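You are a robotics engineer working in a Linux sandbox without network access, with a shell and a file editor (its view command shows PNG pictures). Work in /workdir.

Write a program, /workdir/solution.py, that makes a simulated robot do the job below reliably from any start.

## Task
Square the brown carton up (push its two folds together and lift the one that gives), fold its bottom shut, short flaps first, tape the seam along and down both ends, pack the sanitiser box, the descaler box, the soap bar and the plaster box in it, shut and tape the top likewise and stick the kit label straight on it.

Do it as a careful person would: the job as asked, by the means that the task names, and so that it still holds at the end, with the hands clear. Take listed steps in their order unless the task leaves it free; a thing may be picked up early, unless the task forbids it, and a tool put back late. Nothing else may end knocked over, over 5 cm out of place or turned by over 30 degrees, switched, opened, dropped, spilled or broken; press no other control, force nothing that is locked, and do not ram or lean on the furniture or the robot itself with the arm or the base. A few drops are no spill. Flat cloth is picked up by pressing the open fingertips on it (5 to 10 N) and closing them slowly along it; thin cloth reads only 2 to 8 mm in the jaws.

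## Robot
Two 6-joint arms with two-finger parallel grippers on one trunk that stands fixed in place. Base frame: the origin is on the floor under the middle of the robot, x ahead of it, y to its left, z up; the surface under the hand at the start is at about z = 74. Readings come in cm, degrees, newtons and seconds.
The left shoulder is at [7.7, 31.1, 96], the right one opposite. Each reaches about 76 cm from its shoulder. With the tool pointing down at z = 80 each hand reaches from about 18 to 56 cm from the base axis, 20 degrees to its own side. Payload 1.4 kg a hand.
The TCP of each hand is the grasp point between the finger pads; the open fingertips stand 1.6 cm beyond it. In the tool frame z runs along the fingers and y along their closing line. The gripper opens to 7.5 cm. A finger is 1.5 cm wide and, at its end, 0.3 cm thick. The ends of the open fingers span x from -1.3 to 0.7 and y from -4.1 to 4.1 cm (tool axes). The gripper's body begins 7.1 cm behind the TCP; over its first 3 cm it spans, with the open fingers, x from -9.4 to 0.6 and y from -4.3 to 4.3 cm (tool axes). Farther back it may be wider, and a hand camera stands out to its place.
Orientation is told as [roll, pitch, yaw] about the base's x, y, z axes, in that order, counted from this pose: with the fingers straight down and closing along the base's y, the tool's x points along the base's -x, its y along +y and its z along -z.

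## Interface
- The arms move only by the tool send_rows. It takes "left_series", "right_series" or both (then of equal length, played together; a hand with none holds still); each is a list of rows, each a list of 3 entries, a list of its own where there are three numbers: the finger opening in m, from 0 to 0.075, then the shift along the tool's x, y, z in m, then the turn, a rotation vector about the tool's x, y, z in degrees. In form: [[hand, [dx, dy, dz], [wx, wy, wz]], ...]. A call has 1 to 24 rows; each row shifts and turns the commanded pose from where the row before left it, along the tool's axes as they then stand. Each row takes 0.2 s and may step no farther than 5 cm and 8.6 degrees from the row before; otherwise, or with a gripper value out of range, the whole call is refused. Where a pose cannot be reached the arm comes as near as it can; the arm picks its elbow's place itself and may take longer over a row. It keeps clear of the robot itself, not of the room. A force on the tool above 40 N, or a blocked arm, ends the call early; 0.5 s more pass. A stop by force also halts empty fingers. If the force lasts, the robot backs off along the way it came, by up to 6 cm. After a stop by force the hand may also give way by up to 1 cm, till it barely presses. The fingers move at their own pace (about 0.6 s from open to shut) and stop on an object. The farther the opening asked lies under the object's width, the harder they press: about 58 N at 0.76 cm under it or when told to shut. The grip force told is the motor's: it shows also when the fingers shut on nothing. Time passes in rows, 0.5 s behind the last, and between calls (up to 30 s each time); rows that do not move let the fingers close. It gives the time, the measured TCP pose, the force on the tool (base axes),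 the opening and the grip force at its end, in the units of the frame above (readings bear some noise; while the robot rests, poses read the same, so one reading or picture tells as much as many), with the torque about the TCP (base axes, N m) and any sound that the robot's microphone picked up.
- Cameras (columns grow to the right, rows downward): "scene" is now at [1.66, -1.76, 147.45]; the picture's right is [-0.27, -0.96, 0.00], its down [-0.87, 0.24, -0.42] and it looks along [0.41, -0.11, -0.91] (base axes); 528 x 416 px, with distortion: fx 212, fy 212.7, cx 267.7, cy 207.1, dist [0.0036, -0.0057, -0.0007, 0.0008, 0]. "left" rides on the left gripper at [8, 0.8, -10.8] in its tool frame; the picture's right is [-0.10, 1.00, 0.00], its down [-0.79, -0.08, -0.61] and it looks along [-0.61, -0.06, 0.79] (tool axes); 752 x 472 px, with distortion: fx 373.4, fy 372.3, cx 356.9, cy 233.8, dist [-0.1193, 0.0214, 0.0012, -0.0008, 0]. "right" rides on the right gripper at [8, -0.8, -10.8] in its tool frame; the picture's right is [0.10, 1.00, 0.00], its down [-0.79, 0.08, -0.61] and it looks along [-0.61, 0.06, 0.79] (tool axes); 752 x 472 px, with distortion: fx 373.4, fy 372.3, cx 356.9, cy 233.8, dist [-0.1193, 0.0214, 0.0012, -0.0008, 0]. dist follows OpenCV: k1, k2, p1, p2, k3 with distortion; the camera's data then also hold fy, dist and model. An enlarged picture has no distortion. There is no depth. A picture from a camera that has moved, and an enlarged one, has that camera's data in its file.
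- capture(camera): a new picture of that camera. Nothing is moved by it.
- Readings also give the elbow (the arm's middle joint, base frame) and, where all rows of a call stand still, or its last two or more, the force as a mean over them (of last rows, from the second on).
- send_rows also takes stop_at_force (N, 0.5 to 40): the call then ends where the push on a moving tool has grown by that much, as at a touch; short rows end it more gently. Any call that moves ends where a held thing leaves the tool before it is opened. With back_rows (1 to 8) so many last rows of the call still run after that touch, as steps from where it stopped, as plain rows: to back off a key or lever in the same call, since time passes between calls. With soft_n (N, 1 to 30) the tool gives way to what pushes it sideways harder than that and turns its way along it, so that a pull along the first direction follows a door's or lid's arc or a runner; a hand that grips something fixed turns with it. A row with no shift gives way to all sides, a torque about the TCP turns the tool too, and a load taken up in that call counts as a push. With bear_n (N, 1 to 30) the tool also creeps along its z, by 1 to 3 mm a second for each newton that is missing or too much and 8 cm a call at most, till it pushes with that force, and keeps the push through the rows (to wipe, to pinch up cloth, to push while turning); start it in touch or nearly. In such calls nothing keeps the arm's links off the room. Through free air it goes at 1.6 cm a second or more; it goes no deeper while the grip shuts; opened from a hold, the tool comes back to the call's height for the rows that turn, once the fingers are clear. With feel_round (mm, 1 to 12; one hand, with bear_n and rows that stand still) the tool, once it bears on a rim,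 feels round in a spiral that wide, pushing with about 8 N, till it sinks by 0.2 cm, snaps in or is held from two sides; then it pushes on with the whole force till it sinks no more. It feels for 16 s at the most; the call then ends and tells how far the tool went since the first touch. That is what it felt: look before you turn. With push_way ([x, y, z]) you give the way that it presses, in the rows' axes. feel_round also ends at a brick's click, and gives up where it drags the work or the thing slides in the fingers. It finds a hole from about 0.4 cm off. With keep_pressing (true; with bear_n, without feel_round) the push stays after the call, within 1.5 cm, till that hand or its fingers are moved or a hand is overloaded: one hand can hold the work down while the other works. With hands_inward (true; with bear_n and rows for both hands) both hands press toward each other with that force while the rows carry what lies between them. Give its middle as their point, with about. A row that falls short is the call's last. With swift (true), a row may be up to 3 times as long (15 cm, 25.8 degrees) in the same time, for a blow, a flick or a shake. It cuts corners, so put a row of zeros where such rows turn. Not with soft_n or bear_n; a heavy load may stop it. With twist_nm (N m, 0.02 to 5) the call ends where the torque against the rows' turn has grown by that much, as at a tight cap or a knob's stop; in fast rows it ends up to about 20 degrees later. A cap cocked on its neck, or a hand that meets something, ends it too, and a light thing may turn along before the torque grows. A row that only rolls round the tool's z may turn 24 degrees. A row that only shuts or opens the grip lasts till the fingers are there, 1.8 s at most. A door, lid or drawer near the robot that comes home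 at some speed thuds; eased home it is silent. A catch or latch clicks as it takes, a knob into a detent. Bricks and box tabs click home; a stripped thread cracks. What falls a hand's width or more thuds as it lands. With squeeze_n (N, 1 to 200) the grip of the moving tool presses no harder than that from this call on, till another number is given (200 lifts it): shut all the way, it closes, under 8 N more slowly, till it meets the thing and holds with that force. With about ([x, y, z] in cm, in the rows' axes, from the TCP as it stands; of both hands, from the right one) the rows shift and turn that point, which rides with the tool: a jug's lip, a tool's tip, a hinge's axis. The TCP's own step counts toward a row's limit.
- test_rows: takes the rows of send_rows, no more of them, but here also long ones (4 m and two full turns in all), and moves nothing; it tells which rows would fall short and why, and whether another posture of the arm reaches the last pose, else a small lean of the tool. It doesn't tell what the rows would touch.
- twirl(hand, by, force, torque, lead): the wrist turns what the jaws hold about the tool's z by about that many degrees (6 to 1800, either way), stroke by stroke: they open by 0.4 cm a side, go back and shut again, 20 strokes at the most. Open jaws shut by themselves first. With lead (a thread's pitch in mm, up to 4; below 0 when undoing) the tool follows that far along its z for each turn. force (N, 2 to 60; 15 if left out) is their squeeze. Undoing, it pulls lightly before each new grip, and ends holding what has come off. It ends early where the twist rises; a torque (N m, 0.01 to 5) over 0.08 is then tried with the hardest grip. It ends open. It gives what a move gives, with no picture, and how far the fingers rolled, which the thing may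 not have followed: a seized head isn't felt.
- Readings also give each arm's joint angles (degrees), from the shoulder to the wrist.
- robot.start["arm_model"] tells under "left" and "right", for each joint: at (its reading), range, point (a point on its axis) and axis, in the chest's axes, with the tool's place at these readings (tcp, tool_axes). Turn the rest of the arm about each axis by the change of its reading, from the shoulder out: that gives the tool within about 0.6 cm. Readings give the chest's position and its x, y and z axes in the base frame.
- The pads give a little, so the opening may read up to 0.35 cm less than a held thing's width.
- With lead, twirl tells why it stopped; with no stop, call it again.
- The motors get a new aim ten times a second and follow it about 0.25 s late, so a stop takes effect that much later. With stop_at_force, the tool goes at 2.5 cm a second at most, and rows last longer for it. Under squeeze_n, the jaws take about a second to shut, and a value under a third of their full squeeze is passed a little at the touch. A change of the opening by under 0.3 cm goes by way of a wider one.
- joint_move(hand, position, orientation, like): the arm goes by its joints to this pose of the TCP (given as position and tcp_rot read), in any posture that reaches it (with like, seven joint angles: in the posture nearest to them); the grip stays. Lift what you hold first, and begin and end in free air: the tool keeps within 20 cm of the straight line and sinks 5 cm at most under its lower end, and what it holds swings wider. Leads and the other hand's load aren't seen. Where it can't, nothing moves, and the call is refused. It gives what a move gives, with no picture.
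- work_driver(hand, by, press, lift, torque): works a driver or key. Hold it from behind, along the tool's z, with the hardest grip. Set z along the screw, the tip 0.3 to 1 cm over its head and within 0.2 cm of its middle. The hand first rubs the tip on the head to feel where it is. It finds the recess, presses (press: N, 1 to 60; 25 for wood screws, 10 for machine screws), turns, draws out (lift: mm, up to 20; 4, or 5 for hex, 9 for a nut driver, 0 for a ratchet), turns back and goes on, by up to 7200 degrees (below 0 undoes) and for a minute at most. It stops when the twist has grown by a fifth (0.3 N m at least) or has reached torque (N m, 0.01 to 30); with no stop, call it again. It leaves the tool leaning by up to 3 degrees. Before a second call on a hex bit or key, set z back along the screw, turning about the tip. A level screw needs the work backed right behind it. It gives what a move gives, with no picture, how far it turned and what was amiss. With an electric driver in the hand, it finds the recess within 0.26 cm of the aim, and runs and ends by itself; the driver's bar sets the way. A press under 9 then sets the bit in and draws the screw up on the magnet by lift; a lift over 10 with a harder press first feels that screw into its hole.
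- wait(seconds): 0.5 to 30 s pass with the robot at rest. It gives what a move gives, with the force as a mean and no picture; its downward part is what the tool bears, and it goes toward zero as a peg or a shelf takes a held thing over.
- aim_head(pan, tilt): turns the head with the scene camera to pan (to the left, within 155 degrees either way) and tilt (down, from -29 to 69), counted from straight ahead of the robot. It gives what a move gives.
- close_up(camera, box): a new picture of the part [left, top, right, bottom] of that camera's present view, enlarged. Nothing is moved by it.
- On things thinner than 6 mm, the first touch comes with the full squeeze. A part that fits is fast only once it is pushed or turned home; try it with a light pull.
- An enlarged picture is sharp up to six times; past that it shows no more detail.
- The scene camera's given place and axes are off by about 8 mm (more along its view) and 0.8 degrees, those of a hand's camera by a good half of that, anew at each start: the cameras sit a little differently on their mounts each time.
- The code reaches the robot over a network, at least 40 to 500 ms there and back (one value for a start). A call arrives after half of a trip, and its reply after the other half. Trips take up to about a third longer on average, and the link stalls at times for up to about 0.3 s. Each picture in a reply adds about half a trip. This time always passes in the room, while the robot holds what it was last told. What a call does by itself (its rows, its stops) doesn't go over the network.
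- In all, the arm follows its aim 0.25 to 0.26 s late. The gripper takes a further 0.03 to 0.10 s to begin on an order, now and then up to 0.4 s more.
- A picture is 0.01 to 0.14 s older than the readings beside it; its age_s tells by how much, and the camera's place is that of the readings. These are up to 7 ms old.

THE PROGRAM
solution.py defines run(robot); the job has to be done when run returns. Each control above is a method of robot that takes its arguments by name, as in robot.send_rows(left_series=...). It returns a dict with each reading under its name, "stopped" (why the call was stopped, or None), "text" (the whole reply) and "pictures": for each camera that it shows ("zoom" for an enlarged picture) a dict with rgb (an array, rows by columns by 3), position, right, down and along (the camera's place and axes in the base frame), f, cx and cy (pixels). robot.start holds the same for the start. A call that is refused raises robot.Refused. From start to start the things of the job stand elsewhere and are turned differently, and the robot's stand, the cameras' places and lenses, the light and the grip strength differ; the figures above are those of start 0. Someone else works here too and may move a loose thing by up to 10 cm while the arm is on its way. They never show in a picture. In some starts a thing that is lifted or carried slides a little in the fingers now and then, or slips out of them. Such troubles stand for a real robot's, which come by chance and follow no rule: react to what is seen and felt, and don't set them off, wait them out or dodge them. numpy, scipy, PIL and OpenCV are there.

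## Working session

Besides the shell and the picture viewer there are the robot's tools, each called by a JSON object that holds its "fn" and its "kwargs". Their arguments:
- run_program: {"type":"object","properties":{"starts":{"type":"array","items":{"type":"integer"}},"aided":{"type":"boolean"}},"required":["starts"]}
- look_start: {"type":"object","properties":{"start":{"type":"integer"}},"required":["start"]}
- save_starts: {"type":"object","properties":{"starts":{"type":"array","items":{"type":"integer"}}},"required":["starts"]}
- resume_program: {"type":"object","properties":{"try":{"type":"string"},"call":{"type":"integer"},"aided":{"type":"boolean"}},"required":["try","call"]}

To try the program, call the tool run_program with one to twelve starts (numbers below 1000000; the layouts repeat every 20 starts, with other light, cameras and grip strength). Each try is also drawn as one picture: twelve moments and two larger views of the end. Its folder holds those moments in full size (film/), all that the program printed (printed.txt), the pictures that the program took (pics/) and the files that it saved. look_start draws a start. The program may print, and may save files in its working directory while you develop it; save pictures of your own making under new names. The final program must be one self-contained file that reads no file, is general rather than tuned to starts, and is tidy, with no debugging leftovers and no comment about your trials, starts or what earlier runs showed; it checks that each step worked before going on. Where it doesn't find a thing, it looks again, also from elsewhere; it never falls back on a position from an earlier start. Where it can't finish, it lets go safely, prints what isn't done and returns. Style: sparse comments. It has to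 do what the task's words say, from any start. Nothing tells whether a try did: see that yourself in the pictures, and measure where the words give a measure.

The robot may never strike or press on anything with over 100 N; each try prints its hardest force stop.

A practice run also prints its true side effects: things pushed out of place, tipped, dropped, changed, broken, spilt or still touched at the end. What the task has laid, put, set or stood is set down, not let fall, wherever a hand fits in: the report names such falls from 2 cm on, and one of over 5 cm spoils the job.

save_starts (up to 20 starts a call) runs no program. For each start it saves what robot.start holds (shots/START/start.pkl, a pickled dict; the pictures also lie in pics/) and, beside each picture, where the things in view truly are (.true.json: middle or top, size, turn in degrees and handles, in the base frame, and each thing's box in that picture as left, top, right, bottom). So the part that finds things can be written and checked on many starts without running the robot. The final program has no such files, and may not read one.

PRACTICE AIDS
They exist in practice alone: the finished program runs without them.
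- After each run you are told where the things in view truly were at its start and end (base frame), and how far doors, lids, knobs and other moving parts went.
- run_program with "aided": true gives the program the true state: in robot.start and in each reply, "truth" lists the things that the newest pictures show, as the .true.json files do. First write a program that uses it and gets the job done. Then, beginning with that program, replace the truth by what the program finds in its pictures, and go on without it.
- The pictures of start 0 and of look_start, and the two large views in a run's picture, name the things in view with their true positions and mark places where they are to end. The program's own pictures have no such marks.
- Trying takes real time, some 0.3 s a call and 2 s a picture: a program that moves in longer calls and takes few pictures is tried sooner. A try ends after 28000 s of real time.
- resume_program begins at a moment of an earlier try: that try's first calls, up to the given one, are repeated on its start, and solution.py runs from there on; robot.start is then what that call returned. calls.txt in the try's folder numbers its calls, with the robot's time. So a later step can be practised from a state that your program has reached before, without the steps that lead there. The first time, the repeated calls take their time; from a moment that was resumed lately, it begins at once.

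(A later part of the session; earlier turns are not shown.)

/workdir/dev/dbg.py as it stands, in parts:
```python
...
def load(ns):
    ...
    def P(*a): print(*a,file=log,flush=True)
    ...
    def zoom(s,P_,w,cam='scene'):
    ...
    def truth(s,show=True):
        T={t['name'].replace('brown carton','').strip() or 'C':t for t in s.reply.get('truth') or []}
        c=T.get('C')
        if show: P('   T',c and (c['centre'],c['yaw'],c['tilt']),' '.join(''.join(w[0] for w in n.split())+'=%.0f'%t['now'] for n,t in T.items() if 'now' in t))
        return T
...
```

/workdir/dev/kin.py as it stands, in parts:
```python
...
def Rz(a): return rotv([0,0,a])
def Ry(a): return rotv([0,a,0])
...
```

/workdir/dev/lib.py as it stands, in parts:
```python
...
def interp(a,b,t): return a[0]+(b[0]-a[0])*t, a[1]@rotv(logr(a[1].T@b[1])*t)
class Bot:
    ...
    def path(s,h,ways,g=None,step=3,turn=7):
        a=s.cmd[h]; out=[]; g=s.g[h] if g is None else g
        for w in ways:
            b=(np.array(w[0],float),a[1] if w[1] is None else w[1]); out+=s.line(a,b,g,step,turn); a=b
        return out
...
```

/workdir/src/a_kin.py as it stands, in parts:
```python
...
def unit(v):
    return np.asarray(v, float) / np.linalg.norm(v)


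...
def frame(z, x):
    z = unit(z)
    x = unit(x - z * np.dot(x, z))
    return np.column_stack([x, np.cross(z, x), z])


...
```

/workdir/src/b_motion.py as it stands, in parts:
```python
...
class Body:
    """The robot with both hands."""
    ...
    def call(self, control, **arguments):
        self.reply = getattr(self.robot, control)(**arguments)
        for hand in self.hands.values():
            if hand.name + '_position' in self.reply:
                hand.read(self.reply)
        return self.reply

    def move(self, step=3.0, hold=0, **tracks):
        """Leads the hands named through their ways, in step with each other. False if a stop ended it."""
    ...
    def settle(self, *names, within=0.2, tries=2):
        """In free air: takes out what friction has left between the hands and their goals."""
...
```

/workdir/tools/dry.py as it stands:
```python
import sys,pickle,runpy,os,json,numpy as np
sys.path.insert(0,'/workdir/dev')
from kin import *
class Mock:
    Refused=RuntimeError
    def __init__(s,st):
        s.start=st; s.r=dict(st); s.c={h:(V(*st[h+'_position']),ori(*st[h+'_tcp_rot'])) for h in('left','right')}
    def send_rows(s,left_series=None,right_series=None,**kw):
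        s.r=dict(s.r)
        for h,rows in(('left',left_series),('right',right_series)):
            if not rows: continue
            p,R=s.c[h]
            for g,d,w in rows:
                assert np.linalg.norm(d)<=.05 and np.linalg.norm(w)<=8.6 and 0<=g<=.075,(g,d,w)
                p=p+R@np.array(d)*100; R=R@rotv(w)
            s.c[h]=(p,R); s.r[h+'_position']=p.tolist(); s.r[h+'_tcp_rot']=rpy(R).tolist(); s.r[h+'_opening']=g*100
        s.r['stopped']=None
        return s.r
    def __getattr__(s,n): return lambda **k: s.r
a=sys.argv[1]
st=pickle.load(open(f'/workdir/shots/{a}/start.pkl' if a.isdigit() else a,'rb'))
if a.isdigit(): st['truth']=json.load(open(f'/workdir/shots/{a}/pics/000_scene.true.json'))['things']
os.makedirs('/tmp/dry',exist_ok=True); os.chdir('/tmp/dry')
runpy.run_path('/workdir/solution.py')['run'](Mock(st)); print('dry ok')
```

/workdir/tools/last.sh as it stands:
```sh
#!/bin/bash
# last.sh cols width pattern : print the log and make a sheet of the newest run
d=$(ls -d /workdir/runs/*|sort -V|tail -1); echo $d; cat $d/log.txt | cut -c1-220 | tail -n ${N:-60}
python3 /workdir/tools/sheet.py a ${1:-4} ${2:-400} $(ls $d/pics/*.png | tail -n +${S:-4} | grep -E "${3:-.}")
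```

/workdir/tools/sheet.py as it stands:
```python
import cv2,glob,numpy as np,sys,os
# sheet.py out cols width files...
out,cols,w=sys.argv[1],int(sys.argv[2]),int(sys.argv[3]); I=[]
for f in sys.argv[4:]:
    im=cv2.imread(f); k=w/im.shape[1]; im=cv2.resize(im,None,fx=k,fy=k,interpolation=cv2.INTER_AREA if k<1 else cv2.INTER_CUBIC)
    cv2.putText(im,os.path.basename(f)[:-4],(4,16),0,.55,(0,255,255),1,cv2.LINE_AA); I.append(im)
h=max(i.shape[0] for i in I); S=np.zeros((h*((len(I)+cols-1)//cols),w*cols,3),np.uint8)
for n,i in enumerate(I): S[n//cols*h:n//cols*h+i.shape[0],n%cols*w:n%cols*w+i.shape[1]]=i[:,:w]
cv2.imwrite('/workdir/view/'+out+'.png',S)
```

{"fn": "run_program", "kwargs": {"starts": [2,22,42,62], "aided": true}}

```text
start 2: the program ran to its end; ended at 27 s after 18 calls; force stops 0; side effects: kit carton right is still touched; kit carton left is still touched; picture: runs/029_start2/film.png
truly, at the start (base frame, cm): brown carton middle [46.9, -7.4, 74.2], turned -81.0 degrees; sanitiser box middle [36.3, 16.4, 76.6], turned 75.0 degrees; brown carton inside top [42.5, -8.2, 81.3], turned -81.0 degrees; descaler box middle [38.9, 28.1, 76.3], turned 80.0 degrees; soap bar middle [44.5, 14.5, 76.1], turned 75.0 degrees; plaster box middle [47.1, 26.3, 76.2], turned 80.0 degrees; kit label middle [57.5, 16.2, 81.5], turned -77.0 degrees; brown carton left bottom flap middle [38.2, -5.8, 74.8], turned to 0.0 degrees (shut 90.0, open 0.0); brown carton front bottom flap middle [38.4, -8.9, 74.2], turned to 0.0 degrees (shut 90.0, open 0.0); brown carton left wall middle [46.4, -4.5, 74.8], turned to 2.0 degrees (shut 90.0, open 0.0); brown carton back bottom flap middle [40.7, -22.7, 75.1], turned to 0.0 degrees (shut 90.0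, open 0.0); brown carton back wall middle [49.2, -21.2, 75.1], turned to 178.0 degrees (shut 90.0, open 0.0); brown carton left top flap middle [54.5, -3.1, 74.8], turned to 0.0 degrees (shut 90.0, open 0.0); stores board middle [41.7, 21.3, 74.4], turned 77.0 degrees; brown carton front top flap middle [55.4, -6.0, 74.2], turned to 0.0 degrees (shut 90.0, open 0.0); brown carton back top flap middle [57.7, -19.8, 75.1], turned to 0.0 degrees (shut 90.0, open 0.0)
truly, at the end (base frame, cm): brown carton middle [46.5, -5.1, 79.2], turned -80.0 degrees; sanitiser box middle [36.3, 16.4, 76.6], turned 75.0 degrees; brown carton inside top [41.6, -2.3, 85.5], turned -80.0 degrees; descaler box middle [38.9, 28.1, 76.3], turned 80.0 degrees; soap bar middle [44.5, 14.5, 76.1], turned 75.0 degrees; plaster box middle [47.1, 26.3, 76.2], turned 80.0 degrees; kit label middle [57.5, 16.2, 81.5], turned -77.0 degrees; brown carton left wall middle [46.0, -2.2, 78.3], turned to 2.0 degrees (shut 90.0, open 0.0); brown carton right wall middle [49.0, -19.5, 87.9], turned to 2.0 degrees (shut 90.0, open 0.0); brown carton left top flap middle [54.1, -0.9, 78.2], turned to 0.0 degrees (shut 90.0, open 0.0); brown carton back wall middle [48.5, -16.6, 87.0], turned to 178.0 degrees (shut 90.0, open 0.0); brown carton left bottom flap middle [37.9, -3.6, 78.3], turned to 0.0 degrees (shut 90.0, open 0.0); brown carton right bottom flap middle [40.8, -20.9, 88.0], turned to -0.0 degrees (shut 90.0, open 0.0); brown carton right top flap middle [57.1, -18.2, 87.9], turned to -0.0 degrees (shut 90.0, open 0.0); brown carton front top flap middle [55.0, -3.7, 79.2], turned to 0.3 degrees (shut 90.0, open 0.0); brown carton front bottom flap middle [38.0, -6.5, 79.3], turned to -0.0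 degrees (shut 90.0, open 0.0)
truly, parts that move: brown carton left bottom flap turns from 90 (shut) to 0 (open) degrees: 0 at the start, 0 to 0 on the way, 0 at the end; brown carton front bottom flap turns from 90 (shut) to 0 (open) degrees: 0 at the start, 0 to 0 on the way, -0 at the end; brown carton left wall turns from 90 (shut) to 0 (open) degrees: 2 at the start, 2 to 2 on the way, 2 at the end; brown carton back bottom flap turns from 90 (shut) to 0 (open) degrees: 0 at the start, 0 to 0 on the way, 0 at the end; brown carton back wall turns from 90 (shut) to 0 (open) degrees: 178 at the start, 178 to 178 on the way, 178 at the end; brown carton left top flap turns from 90 (shut) to 0 (open) degrees: 0 at the start, 0 to 0 on the way, 0 at the end; brown carton front top flap turns from 90 (shut) to 0 (open) degrees: 0 at the start, 0 to 0.3 on the way, 0.3 at the end; brown carton back top flap turns from 90 (shut) to 0 (open) degrees: 0 at the start, 0 to 0 on the way, 0 at the end

start 22: the program ran to its end; ended at 27 s after 18 calls; force stops 0; side effects: kit carton right is still touched; kit carton left is still touched; picture: runs/029_start22/film.png
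truly, at the start (base frame, cm): brown carton middle [46.9, -7.4, 74.2], turned -81.0 degrees; sanitiser box middle [36.3, 16.4, 76.6], turned 75.0 degrees; brown carton inside top [42.5, -8.2, 81.3], turned -81.0 degrees; descaler box middle [38.9, 28.1, 76.3], turned 80.0 degrees; soap bar middle [44.5, 14.5, 76.1], turned 75.0 degrees; plaster box middle [47.1, 26.2, 76.2], turned 80.0 degrees; kit label middle [57.5, 16.1, 81.5], turned -77.0 degrees; brown carton left bottom flap middle [38.2, -5.8, 74.8], turned to 0.0 degrees (shut 90.0, open 0.0); brown carton front bottom flap middle [38.3, -8.9, 74.2], turned to 0.0 degrees (shut 90.0, open 0.0); stores board middle [41.7, 21.3, 74.4], turned 77.0 degrees; brown carton back bottom flap middle [40.6, -22.7, 75.1], turned to 0.0 degrees (shut 90.0, open 0.0); brown carton left wall middle [46.4, -4.5, 74.8], turned to 2.0 degrees (shut 90.0, open 0.0); brown carton back wall middle [49.2, -21.3, 75.1], turned to 178.0 degrees (shut 90.0, open 0.0); brown carton left top flap middle [54.5, -3.1, 74.8], turned to 0.0 degrees (shut 90.0, open 0.0); brown carton front top flap middle [55.4, -6.0, 74.2], turned to 0.0 degrees (shut 90.0, open 0.0); brown carton back top flap middle [57.7, -19.8, 75.1], turned to 0.0 degrees (shut 90.0, open 0.0)
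truly, at the end (base frame, cm): brown carton middle [46.7, -6.4, 79.1], turned -81.0 degrees; sanitiser box middle [36.3, 16.4, 76.6], turned 75.0 degrees; brown carton inside top [41.8, -3.6, 85.4], turned -81.0 degrees; descaler box middle [38.9, 28.1, 76.3], turned 80.0 degrees; soap bar middle [44.5, 14.5, 76.1], turned 75.0 degrees; plaster box middle [47.1, 26.2, 76.2], turned 80.0 degrees; kit label middle [57.5, 16.1, 81.5], turned -77.0 degrees; brown carton left wall middle [46.3, -3.5, 78.2], turned to 2.0 degrees (shut 90.0, open 0.0); brown carton left top flap middle [54.4, -2.2, 78.1], turned to 0.0 degrees (shut 90.0, open 0.0); brown carton back wall middle [48.6, -18.0, 86.7], turned to 178.0 degrees (shut 90.0, open 0.0); brown carton left bottom flap middle [38.1, -4.8, 78.2], turned to 0.0 degrees (shut 90.0, open 0.0); brown carton front top flap middle [55.2, -5.1, 79.0], turned to 0.1 degrees (shut 90.0, open 0.0); brown carton back bottom flap middle [40.1, -19.4, 86.7], turned to 0.0 degrees (shut 90.0, open 0.0); brown carton front bottom flap middle [38.2, -7.8, 79.1], turned to 0.0 degrees (shut 90.0, open 0.0); brown carton back top flap middle [57.1, -16.7, 86.6], turned to 0.0 degrees (shut 90.0, open 0.0); stores board middle [41.7, 21.3, 74.4], turned 77.0 degrees
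truly, parts that move: brown carton left bottom flap turns from 90 (shut) to 0 (open) degrees: 0 at the start, 0 to 0 on the way, 0 at the end; brown carton front bottom flap turns from 90 (shut) to 0 (open) degrees: 0 at the start, 0 to 0 on the way, 0 at the end; brown carton back bottom flap turns from 90 (shut) to 0 (open) degrees: 0 at the start, 0 to 0 on the way, 0 at the end; brown carton left wall turns from 90 (shut) to 0 (open) degrees: 2 at the start, 2 to 2 on the way, 2 at the end; brown carton back wall turns from 90 (shut) to 0 (open) degrees: 178 at the start, 178 to 178 on the way, 178 at the end; brown carton left top flap turns from 90 (shut) to 0 (open) degrees: 0 at the start, 0 to 0 on the way, 0 at the end; brown carton front top flap turns from 90 (shut) to 0 (open) degrees: 0 at the start, 0 to 0.1 on the way, 0.1 at the end; brown carton back top flap turns from 90 (shut) to 0 (open) degrees: 0 at the start, 0 to 0 on the way, 0 at the end

start 42: the program ran to its end; ended at 31 s after 18 calls; force stops 0; side effects: kit carton is still touched; kit carton right is still touched; kit carton left is still touched; picture: runs/029_start42/film.png
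truly, at the start (base frame, cm): brown carton middle [46.9, -7.4, 74.2], turned -81.0 degrees; sanitiser box middle [36.3, 16.4, 76.6], turned 75.0 degrees; brown carton inside top [42.5, -8.2, 81.3], turned -81.0 degrees; descaler box middle [38.9, 28.1, 76.3], turned 80.0 degrees; soap bar middle [44.5, 14.5, 76.1], turned 75.0 degrees; plaster box middle [47.1, 26.2, 76.2], turned 80.0 degrees; kit label middle [57.5, 16.1, 81.5], turned -77.0 degrees; brown carton left bottom flap middle [38.2, -5.8, 74.8], turned to 0.0 degrees (shut 90.0, open 0.0); brown carton front bottom flap middle [38.3, -8.9, 74.2], turned to 0.0 degrees (shut 90.0, open 0.0); brown carton back bottom flap middle [40.6, -22.7, 75.1], turned to 0.0 degrees (shut 90.0, open 0.0); brown carton left wall middle [46.4, -4.5, 74.8], turned to 2.0 degrees (shut 90.0, open 0.0); brown carton back wall middle [49.2, -21.3, 75.1], turned to 178.0 degrees (shut 90.0, open 0.0); brown carton left top flap middle [54.5, -3.1, 74.8], turned to 0.0 degrees (shut 90.0, open 0.0); brown carton front top flap middle [55.4, -6.0, 74.2], turned to 0.0 degrees (shut 90.0, open 0.0); brown carton back top flap middle [57.7, -19.8, 75.1], turned to 0.0 degrees (shut 90.0, open 0.0); stores board middle [41.7, 21.3, 74.4], turned 77.0 degrees
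truly, at the end (base frame, cm): brown carton middle [46.3, -5.3, 79.2], turned -81.0 degrees; sanitiser box middle [36.3, 16.4, 76.6], turned 75.0 degrees; brown carton inside top [41.4, -2.7, 85.6], turned -81.0 degrees; descaler box middle [38.9, 28.1, 76.3], turned 80.0 degrees; soap bar middle [44.5, 14.5, 76.1], turned 75.0 degrees; plaster box middle [47.1, 26.2, 76.2], turned 80.0 degrees; kit label middle [57.5, 16.1, 81.5], turned -77.0 degrees; brown carton left wall middle [45.8, -2.4, 78.3], turned to 2.0 degrees (shut 90.0, open 0.0); brown carton left top flap middle [54.0, -1.1, 78.2], turned to 0.0 degrees (shut 90.0, open 0.0); brown carton back wall middle [48.3, -17.1, 86.5], turned to 178.0 degrees (shut 90.0, open 0.0); brown carton right bottom flap middle [40.6, -21.3, 87.5], turned to 0.0 degrees (shut 90.0, open 0.0); brown carton right top flap middle [56.9, -18.7, 87.3], turned to -0.0 degrees (shut 90.0, open 0.0); brown carton left bottom flap middle [37.7, -3.7, 78.4], turned to 0.0 degrees (shut 90.0, open 0.0); brown carton front top flap middle [54.8, -4.0, 79.1], turned to -0.0 degrees (shut 90.0, open 0.0); brown carton back bottom flap middle [39.7, -18.5, 86.6], turned to 0.0 degrees (shut 90.0, open 0.0); brown carton front bottom flap middle [37.8, -6.7, 79.3], turned to 0.0 degrees (shut 90.0, open 0.0)
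truly, parts that move: brown carton left bottom flap turns from 90 (shut) to 0 (open) degrees: 0 at the start, 0 to 0 on the way, 0 at the end; brown carton front bottom flap turns from 90 (shut) to 0 (open) degrees: 0 at the start, 0 to 0 on the way, 0 at the end; brown carton back bottom flap turns from 90 (shut) to 0 (open) degrees: 0 at the start, 0 to 0 on the way, 0 at the end; brown carton left wall turns from 90 (shut) to 0 (open) degrees: 2 at the start, 2 to 2 on the way, 2 at the end; brown carton back wall turns from 90 (shut) to 0 (open) degrees: 178 at the start, 178 to 178 on the way, 178 at the end; brown carton left top flap turns from 90 (shut) to 0 (open) degrees: 0 at the start, 0 to 0 on the way, 0 at the end; brown carton front top flap turns from 90 (shut) to 0 (open) degrees: 0 at the start, 0 to 0 on the way, -0 at the end; brown carton back top flap turns from 90 (shut) to 0 (open) degrees: 0 at the start, 0 to 0 on the way, 0 at the end

start 62: the program ran to its end; ended at 31 s after 18 calls; force stops 0; side effects: none; picture: runs/029_start62/film.png
truly, at the start (base frame, cm): brown carton middle [46.9, -7.4, 74.2], turned -81.0 degrees; sanitiser box middle [36.3, 16.4, 76.6], turned 75.0 degrees; brown carton inside top [42.5, -8.2, 81.3], turned -81.0 degrees; descaler box middle [38.9, 28.1, 76.3], turned 80.0 degrees; soap bar middle [44.5, 14.5, 76.1], turned 75.0 degrees; plaster box middle [47.1, 26.2, 76.2], turned 80.0 degrees; kit label middle [57.5, 16.1, 81.5], turned -77.0 degrees; brown carton left bottom flap middle [38.2, -5.8, 74.8], turned to 0.0 degrees (shut 90.0, open 0.0); brown carton front bottom flap middle [38.3, -8.9, 74.2], turned to 0.0 degrees (shut 90.0, open 0.0); brown carton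 back bottom flap middle [40.6, -22.7, 75.1], turned to 0.0 degrees (shut 90.0, open 0.0); brown carton left wall middle [46.4, -4.5, 74.8], turned to 2.0 degrees (shut 90.0, open 0.0); stores board middle [41.7, 21.3, 74.4], turned 77.0 degrees; brown carton back wall middle [49.2, -21.3, 75.1], turned to 178.0 degrees (shut 90.0, open 0.0); brown carton left top flap middle [54.5, -3.1, 74.8], turned to 0.0 degrees (shut 90.0, open 0.0); brown carton front top flap middle [55.4, -6.0, 74.2], turned to 0.0 degrees (shut 90.0, open 0.0); brown carton back top flap middle [57.7, -19.8, 75.1], turned to 0.0 degrees (shut 90.0, open 0.0)
truly, at the end (base frame, cm): brown carton middle [47.3, -10.1, 74.2], turned -81.0 degrees; sanitiser box middle [36.3, 16.4, 76.6], turned 75.0 degrees; brown carton inside top [42.9, -10.9, 81.3], turned -81.0 degrees; descaler box middle [38.9, 28.1, 76.3], turned 80.0 degrees; soap bar middle [44.5, 14.5, 76.1], turned 75.0 degrees; plaster box middle [47.1, 26.2, 76.2], turned 80.0 degrees; kit label middle [57.5, 16.1, 81.5], turned -77.0 degrees; brown carton left wall middle [46.8, -7.2, 74.8], turned to 2.0 degrees (shut 90.0, open 0.0); brown carton left top flap middle [54.9, -5.8, 74.8], turned to 0.0 degrees (shut 90.0, open 0.0); brown carton left bottom flap middle [38.6, -8.5, 74.8], turned to 0.0 degrees (shut 90.0, open 0.0); brown carton front top flap middle [55.8, -8.7, 74.2], turned to 0.0 degrees (shut 90.0, open 0.0); brown carton front bottom flap middle [38.7, -11.5, 74.2], turned to 0.0 degrees (shut 90.0, open 0.0); brown carton back wall middle [49.6, -23.9, 75.1], turned to 178.0 degrees (shut 90.0, open 0.0); brown carton back bottom flap middle [41.0, -25.3, 75.1], turned to 0.0 degrees (shut 90.0, open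 0.0); brown carton back top flap middle [58.1, -22.5, 75.1], turned to 0.0 degrees (shut 90.0, open 0.0); stores board middle [41.7, 21.3, 74.4], turned 77.0 degrees
truly, parts that move: brown carton left bottom flap turns from 90 (shut) to 0 (open) degrees: 0 at the start, 0 to 0 on the way, 0 at the end; brown carton front bottom flap turns from 90 (shut) to 0 (open) degrees: 0 at the start, 0 to 0 on the way, 0 at the end; brown carton back bottom flap turns from 90 (shut) to 0 (open) degrees: 0 at the start, 0 to 0 on the way, 0 at the end; brown carton left wall turns from 90 (shut) to 0 (open) degrees: 2 at the start, 2 to 2 on the way, 2 at the end; brown carton back wall turns from 90 (shut) to 0 (open) degrees: 178 at the start, 178 to 178 on the way, 178 at the end; brown carton left top flap turns from 90 (shut) to 0 (open) degrees: 0 at the start, 0 to 0 on the way, 0 at the end; brown carton front top flap turns from 90 (shut) to 0 (open) degrees: 0 at the start, 0 to 0 on the way, 0 at the end; brown carton back top flap turns from 90 (shut) to 0 (open) degrees: 0 at the start, 0 to 0 on the way, 0 at the end
```

```bash
cd /workdir; for d in $(ls -d runs/*|sort -V|tail -4); do echo $d; grep -v " T " $d/log.txt | cut -c1-120; done
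```

```text
runs/029_start2
25 0 8 8 th 2.0 tilt 5 F [-4.  9.  6.] [ 2. -5. -1.]
25 0 8 14 th 2.0 tilt 5 F [-5. 12.  6.] [  4. -11.   0.]
25 0 8 20 th 2.0 tilt 6 F [-6. 12.  5.] [  4. -17.  -0.]
25 0 14 10 th 2.0 tilt 11 F [-3. 10.  6.] [ 2. -8.  0.]
25 0 20 10 th 2.0 tilt 17 F [-4.  9.  6.] [ 2. -8.  1.]
25 0 20 14 th 2.0 tilt 17 F [-4. 12.  5.] [  3. -12.   2.]
25 0 20 18 th 2.0 tilt 17 F [-6. 13.  5.] [  2. -14.   2.]
25 0 20 22 th 2.0 tilt 17 F [-5. 11.  6.] [  3. -18.   4.]
25 0 25 12 th 2.0 tilt 22 F [-3. 10.  6.] [  2. -11.   4.]
25 0 32 12 th 2.0 tilt 29 F [-5.  9.  6.] [  2. -10.   4.]
25 0 32 17 th 2.0 tilt 30 F [-4. 12.  6.] [  4. -14.   8.]
25 0 32 22 th 2.0 tilt 30 F [-5. 13.  5.] [  2. -16.   9.]
runs/029_start22
25 -15 8 8 th 2.0 tilt 5 F [-2.  5.  3.] [ 1. -8. -0.]
25 -15 8 14 th 2.0 tilt 5 F [-3.  9.  4.] [  1. -13.   1.]
25 -15 8 20 th 2.0 tilt 5 F [-3. 10.  4.] [  4. -18.   1.]
25 -15 14 10 th 2.0 tilt 10 F [-3.  6.  4.] [  2. -10.  -0.]
25 -15 20 10 th 2.0 tilt 16 F [-1.  6.  2.] [  2. -10.   2.]
25 -15 20 14 th 2.0 tilt 17 F [-2.  9.  2.] [  3. -14.   3.]
25 -15 20 18 th 2.0 tilt 17 F [-3.  8.  2.] [  3. -16.   5.]
25 -15 20 22 th 2.0 tilt 17 F [-3. 10.  4.] [  5. -20.   5.]
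25 -15 25 12 th 2.0 tilt 21 F [-3.  8.  3.] [  2. -12.   3.]
25 -15 32 12 th 2.0 tilt 29 F [0. 6. 2.] [  2. -12.   6.]
25 -15 32 17 th 2.0 tilt 29 F [-2.  9.  2.] [  2. -14.   7.]
25 -15 32 22 th 2.0 tilt 29 F [-3.  9.  4.] [  1. -19.   8.]
runs/029_start42
40 0 8 8 th 2.0 tilt 4 F [-4.  9.  6.] [ 2. -6. -1.]
40 0 8 14 th 2.0 tilt 4 F [-5. 12.  5.] [  2. -12.  -1.]
40 0 8 20 th 2.0 tilt 4 F [-3. 14.  5.] [  3. -17.   0.]
40 0 14 10 th 2.0 tilt 10 F [-4. 11.  5.] [ 2. -9.  0.]
40 0 20 10 th 2.0 tilt 16 F [-4.  8.  5.] [ 2. -8.  1.]
40 0 20 14 th 2.0 tilt 17 F [-5. 13.  7.] [  2. -11.   3.]
40 0 20 18 th 2.0 tilt 17 F [-4. 13.  5.] [  3. -15.   4.]
40 0 20 22 th 2.0 tilt 17 F [-5. 13.  6.] [  4. -19.   4.]
40 0 25 12 th 2.0 tilt 21 F [-4. 11.  6.] [  1. -10.   2.]
40 0 32 12 th 2.0 tilt 27 F [-3. 10.  6.] [ 1. -9.  2.]
40 0 32 17 th 2.0 tilt 28 F [-3. 13.  5.] [  2. -13.   7.]
40 0 32 22 th 2.0 tilt 28 F [-4. 12.  5.] [  5. -17.   9.]
runs/029_start62
25 20 8 8 th 2.0 tilt 0 F [-2.  1.  1.] [ 0.  0. -1.]
25 20 8 14 th 2.0 tilt 0 F [-1.  1.  0.] [-0. -1. -0.]
25 20 8 20 th 2.0 tilt 0 F [-2.  1.  0.] [ 1. -0. -1.]
25 20 14 10 th 2.0 tilt 0 F [-1. -0.  2.] [ 1.  1. -2.]
25 20 20 10 th 2.0 tilt 0 F [-1.  2.  0.] [ 0. -1. -1.]
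25 20 20 14 th 2.0 tilt 0 F [-2.  1.  1.] [ 2. -0. -1.]
25 20 20 18 th 2.0 tilt 0 F [-2.  1.  1.] [ 2. -1. -0.]
25 20 20 22 th 2.0 tilt 0 F [-1.  1.  1.] [ 1. -0. -0.]
25 20 25 12 th 2.0 tilt 0 F [0. 0. 0.] [ 1.  1. -1.]
25 20 32 12 th 2.0 tilt 0 F [-1.  1.  1.] [ 1. -0. -0.]
25 20 32 17 th 2.0 tilt 0 F [-1.  1. -0.] [ 1.  0. -1.]
25 20 32 22 th 2.0 tilt 0 F [-1.  0. -0.] [ 2. -1.  0.]
```

```bash
cd /workdir; sed -i 's/for ph,f in (.*):$/for ph,f in ((10,8),(20,10),(20,20),(20,23),(20,26),(20,29),(20,32),(20,35),(20,38)):/' solution.py; grep "for ph" solution.py
```

```text
    for ph,f in ((10,8),(20,10),(20,20),(20,23),(20,26),(20,29),(20,32),(20,35),(20,38)):
```

{"fn": "run_program", "kwargs": {"starts": [2], "aided": true}}

```text
start 2: the program ran to its end; ended at 21 s after 15 calls; force stops 0; side effects: kit carton right is still touched; kit carton is still touched; kit carton left is still touched; picture: runs/030_start2/film.png
truly, at the start (base frame, cm): brown carton middle [46.9, -7.4, 74.2], turned -81.0 degrees; sanitiser box middle [36.3, 16.4, 76.6], turned 75.0 degrees; brown carton inside top [42.5, -8.2, 81.3], turned -81.0 degrees; descaler box middle [38.9, 28.1, 76.3], turned 80.0 degrees; soap bar middle [44.5, 14.5, 76.1], turned 75.0 degrees; plaster box middle [47.1, 26.3, 76.2], turned 80.0 degrees; kit label middle [57.5, 16.2, 81.5], turned -77.0 degrees; brown carton left bottom flap middle [38.2, -5.8, 74.8], turned to 0.0 degrees (shut 90.0, open 0.0); brown carton front bottom flap middle [38.4, -8.9, 74.2], turned to 0.0 degrees (shut 90.0, open 0.0); brown carton left wall middle [46.4, -4.5, 74.8], turned to 2.0 degrees (shut 90.0, open 0.0); brown carton back bottom flap middle [40.7, -22.7, 75.1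], turned to 0.0 degrees (shut 90.0, open 0.0); brown carton back wall middle [49.2, -21.2, 75.1], turned to 178.0 degrees (shut 90.0, open 0.0); brown carton left top flap middle [54.5, -3.1, 74.8], turned to 0.0 degrees (shut 90.0, open 0.0); stores board middle [41.7, 21.3, 74.4], turned 77.0 degrees; brown carton front top flap middle [55.4, -6.0, 74.2], turned to 0.0 degrees (shut 90.0, open 0.0); brown carton back top flap middle [57.7, -19.8, 75.1], turned to 0.0 degrees (shut 90.0, open 0.0)
truly, at the end (base frame, cm): brown carton middle [46.5, -5.5, 77.2], turned -80.0 degrees; sanitiser box middle [36.3, 16.4, 76.6], turned 75.0 degrees; brown carton inside top [41.8, -4.1, 84.1], turned -80.0 degrees; descaler box middle [38.9, 28.1, 76.3], turned 80.0 degrees; soap bar middle [44.5, 14.5, 76.1], turned 75.0 degrees; plaster box middle [47.1, 26.3, 76.2], turned 80.0 degrees; kit label middle [57.5, 16.2, 81.5], turned -77.0 degrees; brown carton left wall middle [46.0, -2.5, 76.9], turned to 2.0 degrees (shut 90.0, open 0.0); brown carton left top flap middle [54.1, -1.2, 76.8], turned to 0.0 degrees (shut 90.0, open 0.0); brown carton back wall middle [48.6, -18.4, 82.3], turned to 178.0 degrees (shut 90.0, open 0.0); brown carton left bottom flap middle [37.8, -3.9, 77.0], turned to 0.0 degrees (shut 90.0, open 0.0); brown carton front top flap middle [55.0, -4.1, 77.2], turned to 0.0 degrees (shut 90.0, open 0.0); brown carton back bottom flap middle [40.1, -19.8, 82.4], turned to 0.0 degrees (shut 90.0, open 0.0); brown carton front bottom flap middle [38.0, -6.9, 77.3], turned to 0.0 degrees (shut 90.0, open 0.0); brown carton back top flap middle [57.2, -17.0, 82.2], turned to 0.0 degrees (shut 90.0, open 0.0); stores board middle [41.7, 21.3,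 74.4], turned 77.0 degrees
truly, parts that move: brown carton left bottom flap turns from 90 (shut) to 0 (open) degrees: 0 at the start, 0 to 0 on the way, 0 at the end; brown carton front bottom flap turns from 90 (shut) to 0 (open) degrees: 0 at the start, 0 to 0 on the way, 0 at the end; brown carton left wall turns from 90 (shut) to 0 (open) degrees: 2 at the start, 2 to 2 on the way, 2 at the end; brown carton back bottom flap turns from 90 (shut) to 0 (open) degrees: 0 at the start, 0 to 0 on the way, 0 at the end; brown carton back wall turns from 90 (shut) to 0 (open) degrees: 178 at the start, 178 to 178 on the way, 178 at the end; brown carton left top flap turns from 90 (shut) to 0 (open) degrees: 0 at the start, 0 to 0 on the way, 0 at the end; brown carton front top flap turns from 90 (shut) to 0 (open) degrees: 0 at the start, 0 to 0 on the way, 0 at the end; brown carton back top flap turns from 90 (shut) to 0 (open) degrees: 0 at the start, 0 to 0 on the way, 0 at the end
```

```bash
cd /workdir; for d in $(ls -d runs/*|sort -V|tail -1); do echo $d; grep -v " T " $d/log.txt | cut -c1-220; done
```

```text
runs/030_start2
25 0 10 8 th 2.0 tilt 7 F [-3.  9.  6.] [ 1. -6. -1.]
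25 0 20 10 th 2.0 tilt 17 F [-4. 10.  6.] [ 1. -9.  1.]
25 0 20 20 th 2.0 tilt 18 F [-6. 12.  5.] [  5. -18.   4.]
25 0 20 23 th 2.0 tilt 18 F [-5. 12.  5.] [  2. -18.   5.]
25 0 20 26 th 2.0 tilt 18 F [-4. 13.  6.] [  2. -22.   5.]
25 0 20 29 th 2.0 tilt 18 F [-5. 14.  7.] [  4. -23.   7.]
25 0 20 32 th 2.0 tilt 18 F [-5. 15.  6.] [  6. -26.   7.]
25 0 20 35 th 2.0 tilt 18 F [-4. 15.  8.] [  4. -28.   8.]
25 0 20 38 th 2.0 tilt 18 F [-4. 13.  9.] [  5. -30.   9.]
```

```bash
cd /workdir; cat > solution.py <<'EOF'
import sys,os
sys.path.insert(0,'/workdir/dev')
import dbg; dbg.load(globals())
def tip(p,R,F=ZERO,g=None,off=ZERO): return Way(vec(*p)-R@(1.4*Z+off),R,vec(*F),np.cross(R@(1.4*Z+off),F),g)
def run(robot):
    global VERBOSE
    VERBOSE=False
    b=Body(robot)
    c=b.truth()['C']; S=Rz(c['yaw'])@X; A=Rz(90)@S; O=vec(*c['centre'][:2],74)-10*S
    at=lambda s,a,z=0: O+s*S+a*A+z*Z
    Lr=lambda l: frame(S*sin(l)-Z*cos(l),-A)
    Rr=lambda l: frame(-S*sin(l)-Z*cos(l),-S)
    P2=lambda th,r=14: at(20+r*cos(th),0,r*sin(th)); th0=2
    b.move(left=[tip(at(-4,0,14),Lr(25),g=0),tip(at(-2.5,0,3),Lr(25))],right=[tip(at(30,-5,18),Rz(-45)@DOWN,g=5),tip(P2(th0)+2.5*S+8*Z,Rr(0))])
    b.move(left=tip(at(-.8,0,.1),Lr(25)),right=tip(P2(th0)+2.5*S-1.5*Z,Rr(0)),step=1)
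    for th in (th0,th0+10,45,60,70,75,79,83,87,90,95):
        dg=unit(at(0,0)-P2(th)); f=np.interp(th,[th0,th0+10],[3,10])
        b.move(left=tip(at(-.8,0,.1),Lr(np.interp(th,[60,110],[25,45])),f*S*max(0,-dg@S-.3*-dg@Z)),right=tip(P2(th)+.8*S-1.5*Z,Rr(0),f*dg),step=.7)
        T=b.truth(False); w=T.get('left wall',T.get('right wall'))['now']
        P(th,'w',w,'tilt',T['C']['tilt'],T['C']['centre'],'F',b.left.force.round(),b.right.force.round(),b.right.p)
        if th>=70: b.zoom(b.right.p+b.right.R[:,2]*1.5,130,'right')
        if w>5: break
EOF
python3 tools/dry.py 2 2>&1 | tail -1
```

```text
dry ok
```

{"fn": "run_program", "kwargs": {"starts": [2], "aided": true}}

```text
start 2: the program ran to its end; ended at 23 s after 27 calls; force stops 0; side effects: kit label is still touched; kit carton is still touched; kit carton right is still touched; picture: runs/031_start2/film.png
truly, at the start (base frame, cm): brown carton middle [46.9, -7.4, 74.2], turned -81.0 degrees; sanitiser box middle [36.3, 16.4, 76.6], turned 75.0 degrees; brown carton inside top [42.5, -8.2, 81.3], turned -81.0 degrees; descaler box middle [38.9, 28.1, 76.3], turned 80.0 degrees; soap bar middle [44.5, 14.5, 76.1], turned 75.0 degrees; plaster box middle [47.1, 26.3, 76.2], turned 80.0 degrees; kit label middle [57.5, 16.2, 81.5], turned -77.0 degrees; brown carton left bottom flap middle [38.2, -5.8, 74.8], turned to 0.0 degrees (shut 90.0, open 0.0); brown carton front bottom flap middle [38.4, -8.9, 74.2], turned to 0.0 degrees (shut 90.0, open 0.0); brown carton left wall middle [46.4, -4.5, 74.8], turned to 2.0 degrees (shut 90.0, open 0.0); brown carton back bottom flap middle [40.7, -22.7, 75.1], turned to 0.0 degrees (shut 90.0, open 0.0); brown carton back wall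 middle [49.2, -21.2, 75.1], turned to 178.0 degrees (shut 90.0, open 0.0); brown carton left top flap middle [54.5, -3.1, 74.8], turned to 0.0 degrees (shut 90.0, open 0.0); stores board middle [41.7, 21.3, 74.4], turned 77.0 degrees; brown carton front top flap middle [55.4, -6.0, 74.2], turned to 0.0 degrees (shut 90.0, open 0.0); brown carton back top flap middle [57.7, -19.8, 75.1], turned to 0.0 degrees (shut 90.0, open 0.0)
truly, at the end (base frame, cm): brown carton middle [46.5, -4.2, 77.8], turned -83.0 degrees; sanitiser box middle [36.3, 16.4, 76.6], turned 75.0 degrees; brown carton inside top [41.9, -2.2, 84.7], turned -83.0 degrees; descaler box middle [38.9, 28.1, 76.3], turned 80.0 degrees; soap bar middle [44.5, 14.5, 76.1], turned 75.0 degrees; plaster box middle [47.1, 26.3, 76.2], turned 80.0 degrees; kit label middle [57.7, 16.2, 82.3], turned -77.0 degrees; brown carton left wall middle [46.1, -1.2, 77.4], turned to 2.0 degrees (shut 90.0, open 0.0); brown carton left top flap middle [54.3, -0.2, 77.2], turned to -0.1 degrees (shut 90.0, open 0.0); brown carton back wall middle [48.1, -16.9, 83.6], turned to 178.0 degrees (shut 90.0, open 0.0); brown carton left bottom flap middle [37.9, -2.1, 77.6], turned to 0.0 degrees (shut 90.0, open 0.0); brown carton front top flap middle [55.0, -3.2, 77.6], turned to 0.6 degrees (shut 90.0, open 0.0); brown carton back top flap middle [56.6, -15.9, 83.3], turned to 0.0 degrees (shut 90.0, open 0.0); brown carton back bottom flap middle [39.5, -17.9, 83.8], turned to 0.0 degrees (shut 90.0, open 0.0); brown carton front bottom flap middle [37.9, -5.2, 78.0], turned to 0.0 degrees (shut 90.0, open 0.0); stores board middle [41.7, 21.3, 74.4], turned 77.0 degrees
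truly, parts that move: brown carton left bottom flap turns from 90 (shut) to 0 (open) degrees: 0 at the start, 0 to 0 on the way, 0 at the end; brown carton front bottom flap turns from 90 (shut) to 0 (open) degrees: 0 at the start, 0 to 0 on the way, 0 at the end; brown carton left wall turns from 90 (shut) to 0 (open) degrees: 2 at the start, 2 to 2 on the way, 2 at the end; brown carton back bottom flap turns from 90 (shut) to 0 (open) degrees: 0 at the start, 0 to 0 on the way, 0 at the end; brown carton back wall turns from 90 (shut) to 0 (open) degrees: 178 at the start, 178 to 178 on the way, 178 at the end; brown carton left top flap turns from 90 (shut) to 0 (open) degrees: 0 at the start, -0.1 to 0 on the way, -0.1 at the end; brown carton front top flap turns from 90 (shut) to 0 (open) degrees: 0 at the start, 0 to 0.6 on the way, 0.6 at the end; brown carton back top flap turns from 90 (shut) to 0 (open) degrees: 0 at the start, 0 to 0 on the way, 0 at the end
```

```bash
cd /workdir; tools/last.sh 4 400 zoom | cut -c1-130
```

```text
/workdir/runs/031_start2
   T ([46.9, -7.4, 74.2], -81.0, 0) lbf=0 fbf=0 lw=2 bbf=0 bw=178 ltf=0 ftf=0 btf=0
2 w 2.0 tilt 1 [46.8, -7.4, 74.3] F [-3.  4.  2.] [ 2. -4.  5.] [ 51.16 -31.45  75.56]
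12 w 2.0 tilt 1 [46.7, -7.3, 74.4] F [-3. 10.  0.] [  2. -10.  -2.] [ 50.55 -31.14  76.09]
45 w 2.0 tilt 13 [46.7, -6.9, 76.4] F [-3.  9.  3.] [  2. -14.   2.] [ 50.34 -29.83  83.37]
60 w 2.0 tilt 17 [46.6, -6.6, 77.2] F [-4. 10.  3.] [  2. -17.   3.] [ 50.08 -28.86  85.91]
70 w 2.0 tilt 18 [46.5, -5.9, 77.4] F [1. 8. 3.] [  1. -18.   5.] [ 49.86 -27.83  86.76]
75 w 2.0 tilt 19 [46.5, -5.8, 77.6] F [0. 7. 3.] [  1. -21.   5.] [ 49.82 -27.49  87.33]
79 w 2.0 tilt 20 [46.5, -5.7, 77.7] F [1. 8. 4.] [  2. -22.   7.] [ 49.85 -27.22  87.78]
83 w 2.0 tilt 20 [46.5, -5.3, 77.8] F [ 0. 11.  5.] [  3. -22.   8.] [ 49.72 -26.73  87.93]
87 w 2.0 tilt 21 [46.4, -4.8, 77.8] F [ 1. 10.  3.] [  1. -22.   7.] [ 49.53 -26.22  88.01]
90 w 2.0 tilt 21 [46.4, -4.7, 77.8] F [ 1. 11.  5.] [  3. -23.   8.] [ 49.47 -26.03  88.02]
95 w 2.0 tilt 21 [46.4, -4.4, 77.8] F [-0. 11.  5.] [  2. -24.  10.] [ 49.41 -25.63  88.03]
```

View /workdir/view/a.png

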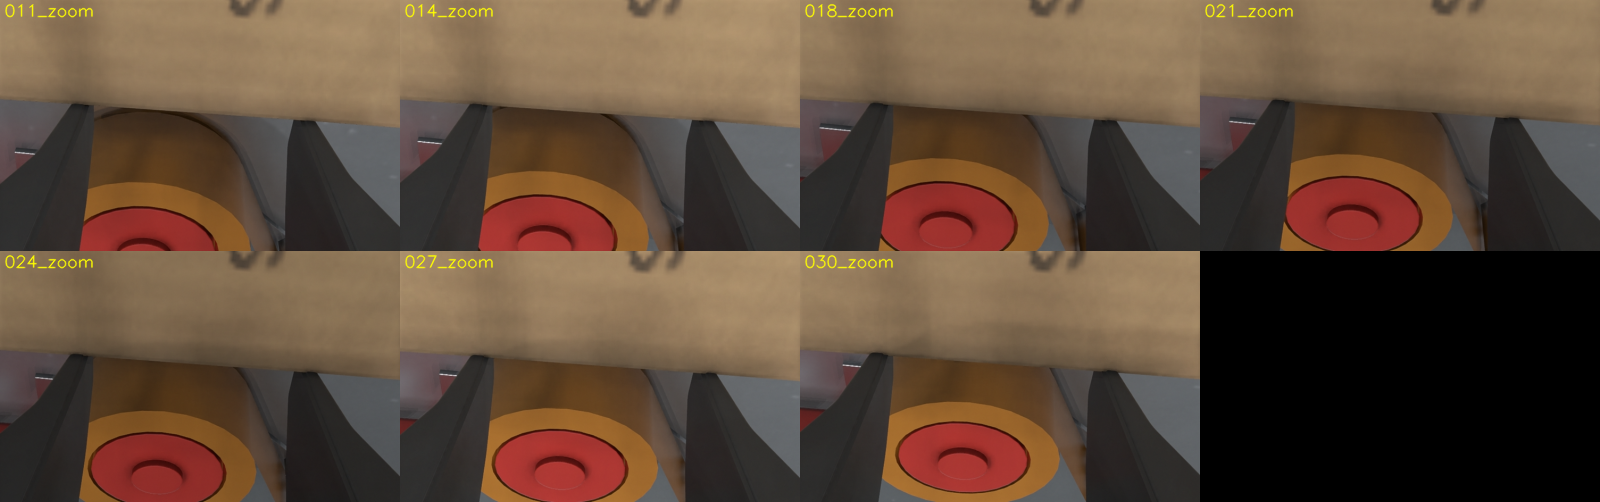

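```bash
cd /workdir
cat > solution.py <<'EOF'
import sys,os
sys.path.insert(0,'/workdir/dev')
import dbg; dbg.load(globals())
def tip(p,R,F=ZERO,g=None,off=ZERO): return Way(vec(*p)-R@(1.4*Z+off),R,vec(*F),np.cross(R@(1.4*Z+off),F),g)
def run(robot):
    global VERBOSE
    VERBOSE=False
    b=Body(robot)
    def fr():
        c=b.truth()['C']; S=Rz(c['yaw'])@X; A=Rz(90)@S; O=vec(*c['centre'][:2],74)-10*S
        return S,A,(lambda s,a,z=0: O+s*S+a*A+z*Z)
    S,A,at=fr()
    Zm=lambda: b.zoom(at(15,0,7),75)
    RL=Rz(-35)@Ry(-35)@DOWN
    RR=lambda l: frame(A*sin(l)-Z*cos(l),-S)
    d=unit(at(18,1)-at(23,-12))
    H=lambda f: tip(at(14,1,1.2),RL,-13*Z-.7*f*d)
    b.move(left=[tip(at(-5,0,18),RL,g=0),tip(at(14,1,5),RL)],right=[tip(at(24,-8,18),Rz(-45)@Ry(-15)@DOWN,g=0),tip(at(23,-13.7,4),RR(0),g=0)],hold=2)
    b.settle(LEFT,RIGHT)
    b.move(left=[tip(at(14,1,1),RL),H(0)],right=tip(at(23,-13.7,0),RR(0),(0,0,-1)),step=1)
    b.move(left=[H(0),H(3)],right=[tip(at(23,-12.3),RR(0),-Z),tip(at(23,-12.2),RR(0),3*d-Z)],step=.5)
    b.move(left=H(8),right=[tip(at(23,-12.2,0),RR(25),8*d)],step=1)
    fs=lambda a: np.interp(a,[0,35,65,80],[8,7,3,2])
    AS=(8,16,25,35,45,55,65,80)
    b.move(left=[H(fs(a)) for a in AS],right=[tip(at(23,-5-7.2*cos(a),7.2*sin(a)),RR(25),fs(a)*(d*cos(a)-Z*sin(a))+3*min(1,a/16)*(d*sin(a)+Z*cos(a))) for a in AS],step=.7)
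    b.truth()
    b.move(left=[tip(at(14,1,1),RL),tip(at(10,0,8),RL)],right=tip(at(25,-12,9),RR(20)),step=2)
    S,A,at=fr()
    VERBOSE=True
    dl=Rz(-40)@A
    RP=frame(dl*sin(45)-Z*cos(45),-dl)
    Rr=lambda l: frame(-S*sin(l)-Z*cos(l),-S)
    P2=lambda th,r=14: at(20+r*cos(th),-2,r*sin(th))
    b.move(left=[tip(at(12,-13,8),RP),tip(at(16.5,-13,2.5),RP)],right=[tip(at(36.5,-8,9),Rr(0),g=4),tip(at(36.5,-2,4),Rr(0))]); b.settle(LEFT,RIGHT)
    b.move(left=[tip(at(16.5,-10.3,1.2),RP),tip(at(16.5,-10.3,.3),RP,-2*Z)],right=tip(at(36,-2,.2),Rr(0)),step=1); Zm()
    Pn=lambda F: tip(at(16.5,-10.3,.3),RP,-12*Z+F)
    b.move(left=Pn(ZERO),step=1); b.truth()
    e=unit(at(16.5,-7)-at(34,-2))
    b.move(left=Pn(-4*e),right=tip(at(34.7,-2,.2),Rr(0),5*e),step=.5); b.truth()
    for th in (10,25,45,65,85,100,115,128,138):
        t=e*sin(th)+Z*cos(th); r=e*cos(th)-Z*sin(th)
        F=np.interp(th,[0,45,90],[5,4,1])*r+np.interp(th,[0,25,135],[1,2,5])*t
        p=P2(th)+.7*S*np.interp(th,[90,120],[1,0])-Z*np.interp(th,[0,15,90],[0,1.5,1.5]) if th<95 else P2(th,12.5)+.5*(S*sin(th)-Z*cos(th))
        b.move(left=Pn(-.7*(F@e)*e),right=tip(p,Rr(max(0,th-90)*.5),F),step=.8); b.truth()
        if th in(25,85,138): Zm()
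    b.move(left=Pn(ZERO),right=[tip(P2(th,12.5),Rr(18)) for th in (125,110,90,75)],step=1); b.truth()
    b.move(left=[tip(at(16.5,-10.3,.6),RP),tip(at(14,-15,4),RP)],step=1)
    b.call('wait',seconds=1); b.truth(); Zm()
EOF
python3 tools/dry.py 2 2>&1 | tail -1
cat > tools/last.sh <<'EOF'
#!/bin/bash
# last.sh cols width pattern : print the log and make a sheet of the newest run
d=$(ls -d /workdir/runs/*|sort -V|tail -1); echo $d; cat $d/log.txt | sed -E "s/ (${HIDE:-xx})=-?[0-9]+//g; s/ +$//" | cut -c1-${W:-150} | tail -n ${N:-60}
python3 /workdir/tools/sheet.py a ${1:-4} ${2:-400} $(ls $d/pics/*.png | tail -n +${S:-4} | grep -E "${3:-.}")
EOF
```

```text
dry ok
```

{"fn": "run_program", "kwargs": {"starts": [2], "aided": true}}

```text
start 2: the program ran to its end; ended at 57 s after 31 calls; force stops 0; side effects: none; picture: runs/032_start2/film.png
truly, at the start (base frame, cm): brown carton middle [46.9, -7.4, 74.2], turned -81.0 degrees; sanitiser box middle [36.3, 16.4, 76.6], turned 75.0 degrees; brown carton inside top [42.5, -8.2, 81.3], turned -81.0 degrees; descaler box middle [38.9, 28.1, 76.3], turned 80.0 degrees; soap bar middle [44.5, 14.5, 76.1], turned 75.0 degrees; plaster box middle [47.1, 26.3, 76.2], turned 80.0 degrees; kit label middle [57.5, 16.2, 81.5], turned -77.0 degrees; brown carton left bottom flap middle [38.2, -5.8, 74.8], turned to 0.0 degrees (shut 90.0, open 0.0); brown carton front bottom flap middle [38.4, -8.9, 74.2], turned to 0.0 degrees (shut 90.0, open 0.0); brown carton left wall middle [46.4, -4.5, 74.8], turned to 2.0 degrees (shut 90.0, open 0.0); brown carton back bottom flap middle [40.7, -22.7, 75.1], turned to 0.0 degrees (shut 90.0, open 0.0); brown carton back wall middle [49.2, -21.2, 75.1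], turned to 178.0 degrees (shut 90.0, open 0.0); brown carton left top flap middle [54.5, -3.1, 74.8], turned to 0.0 degrees (shut 90.0, open 0.0); stores board middle [41.7, 21.3, 74.4], turned 77.0 degrees; brown carton front top flap middle [55.4, -6.0, 74.2], turned to 0.0 degrees (shut 90.0, open 0.0); brown carton back top flap middle [57.7, -19.8, 75.1], turned to 0.0 degrees (shut 90.0, open 0.0)
truly, at the end (base frame, cm): brown carton middle [48.4, -4.2, 74.2], turned -83.0 degrees; sanitiser box middle [36.3, 16.4, 76.6], turned 75.0 degrees; brown carton inside top [44.0, -4.8, 81.3], turned -83.0 degrees; descaler box middle [38.9, 28.1, 76.3], turned 80.0 degrees; soap bar middle [44.5, 14.5, 76.1], turned 75.0 degrees; plaster box middle [47.1, 26.3, 76.2], turned 80.0 degrees; kit label middle [57.5, 16.2, 81.5], turned -77.0 degrees; brown carton back bottom flap middle [41.7, -19.2, 75.9], turned to -13.6 degrees (shut 90.0, open 0.0); brown carton front bottom flap middle [39.9, -5.3, 74.2], turned to 0.0 degrees (shut 90.0, open 0.0); brown carton back wall middle [50.2, -18.1, 75.1], turned to 178.0 degrees (shut 90.0, open 0.0); brown carton left bottom flap middle [39.9, -2.3, 74.8], turned to 0.0 degrees (shut 90.0, open 0.0); brown carton right bottom flap middle [42.4, -22.1, 74.4], turned to -0.0 degrees (shut 90.0, open 0.0); brown carton back top flap middle [58.8, -17.0, 75.1], turned to -0.5 degrees (shut 90.0, open 0.0); brown carton left wall middle [48.0, -1.2, 74.8], turned to 2.0 degrees (shut 90.0, open 0.0); brown carton front top flap middle [57.0, -3.1, 74.2], turned to 1.2 degrees (shut 90.0, open 0.0); red tape gun middle [47.4, -44.5, 76.9], turned 8.0 degrees
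truly, parts that move: brown carton left bottom flap turns from 90 (shut) to 0 (open) degrees: 0 at the start, 0 to 0 on the way, 0 at the end; brown carton front bottom flap turns from 90 (shut) to 0 (open) degrees: 0 at the start, 0 to 0 on the way, 0 at the end; brown carton left wall turns from 90 (shut) to 0 (open) degrees: 2 at the start, 2 to 2 on the way, 2 at the end; brown carton back bottom flap turns from 90 (shut) to 0 (open) degrees: 0 at the start, -19.7 to 0.5 on the way, -13.6 at the end; brown carton back wall turns from 90 (shut) to 0 (open) degrees: 178 at the start, 178 to 178 on the way, 178 at the end; brown carton left top flap turns from 90 (shut) to 0 (open) degrees: 0 at the start, -0.7 to 0 on the way, -0.7 at the end; brown carton front top flap turns from 90 (shut) to 0 (open) degrees: 0 at the start, 0 to 1.2 on the way, 1.2 at the end; brown carton back top flap turns from 90 (shut) to 0 (open) degrees: 0 at the start, -0.5 to 0 on the way, -0.5 at the end
```

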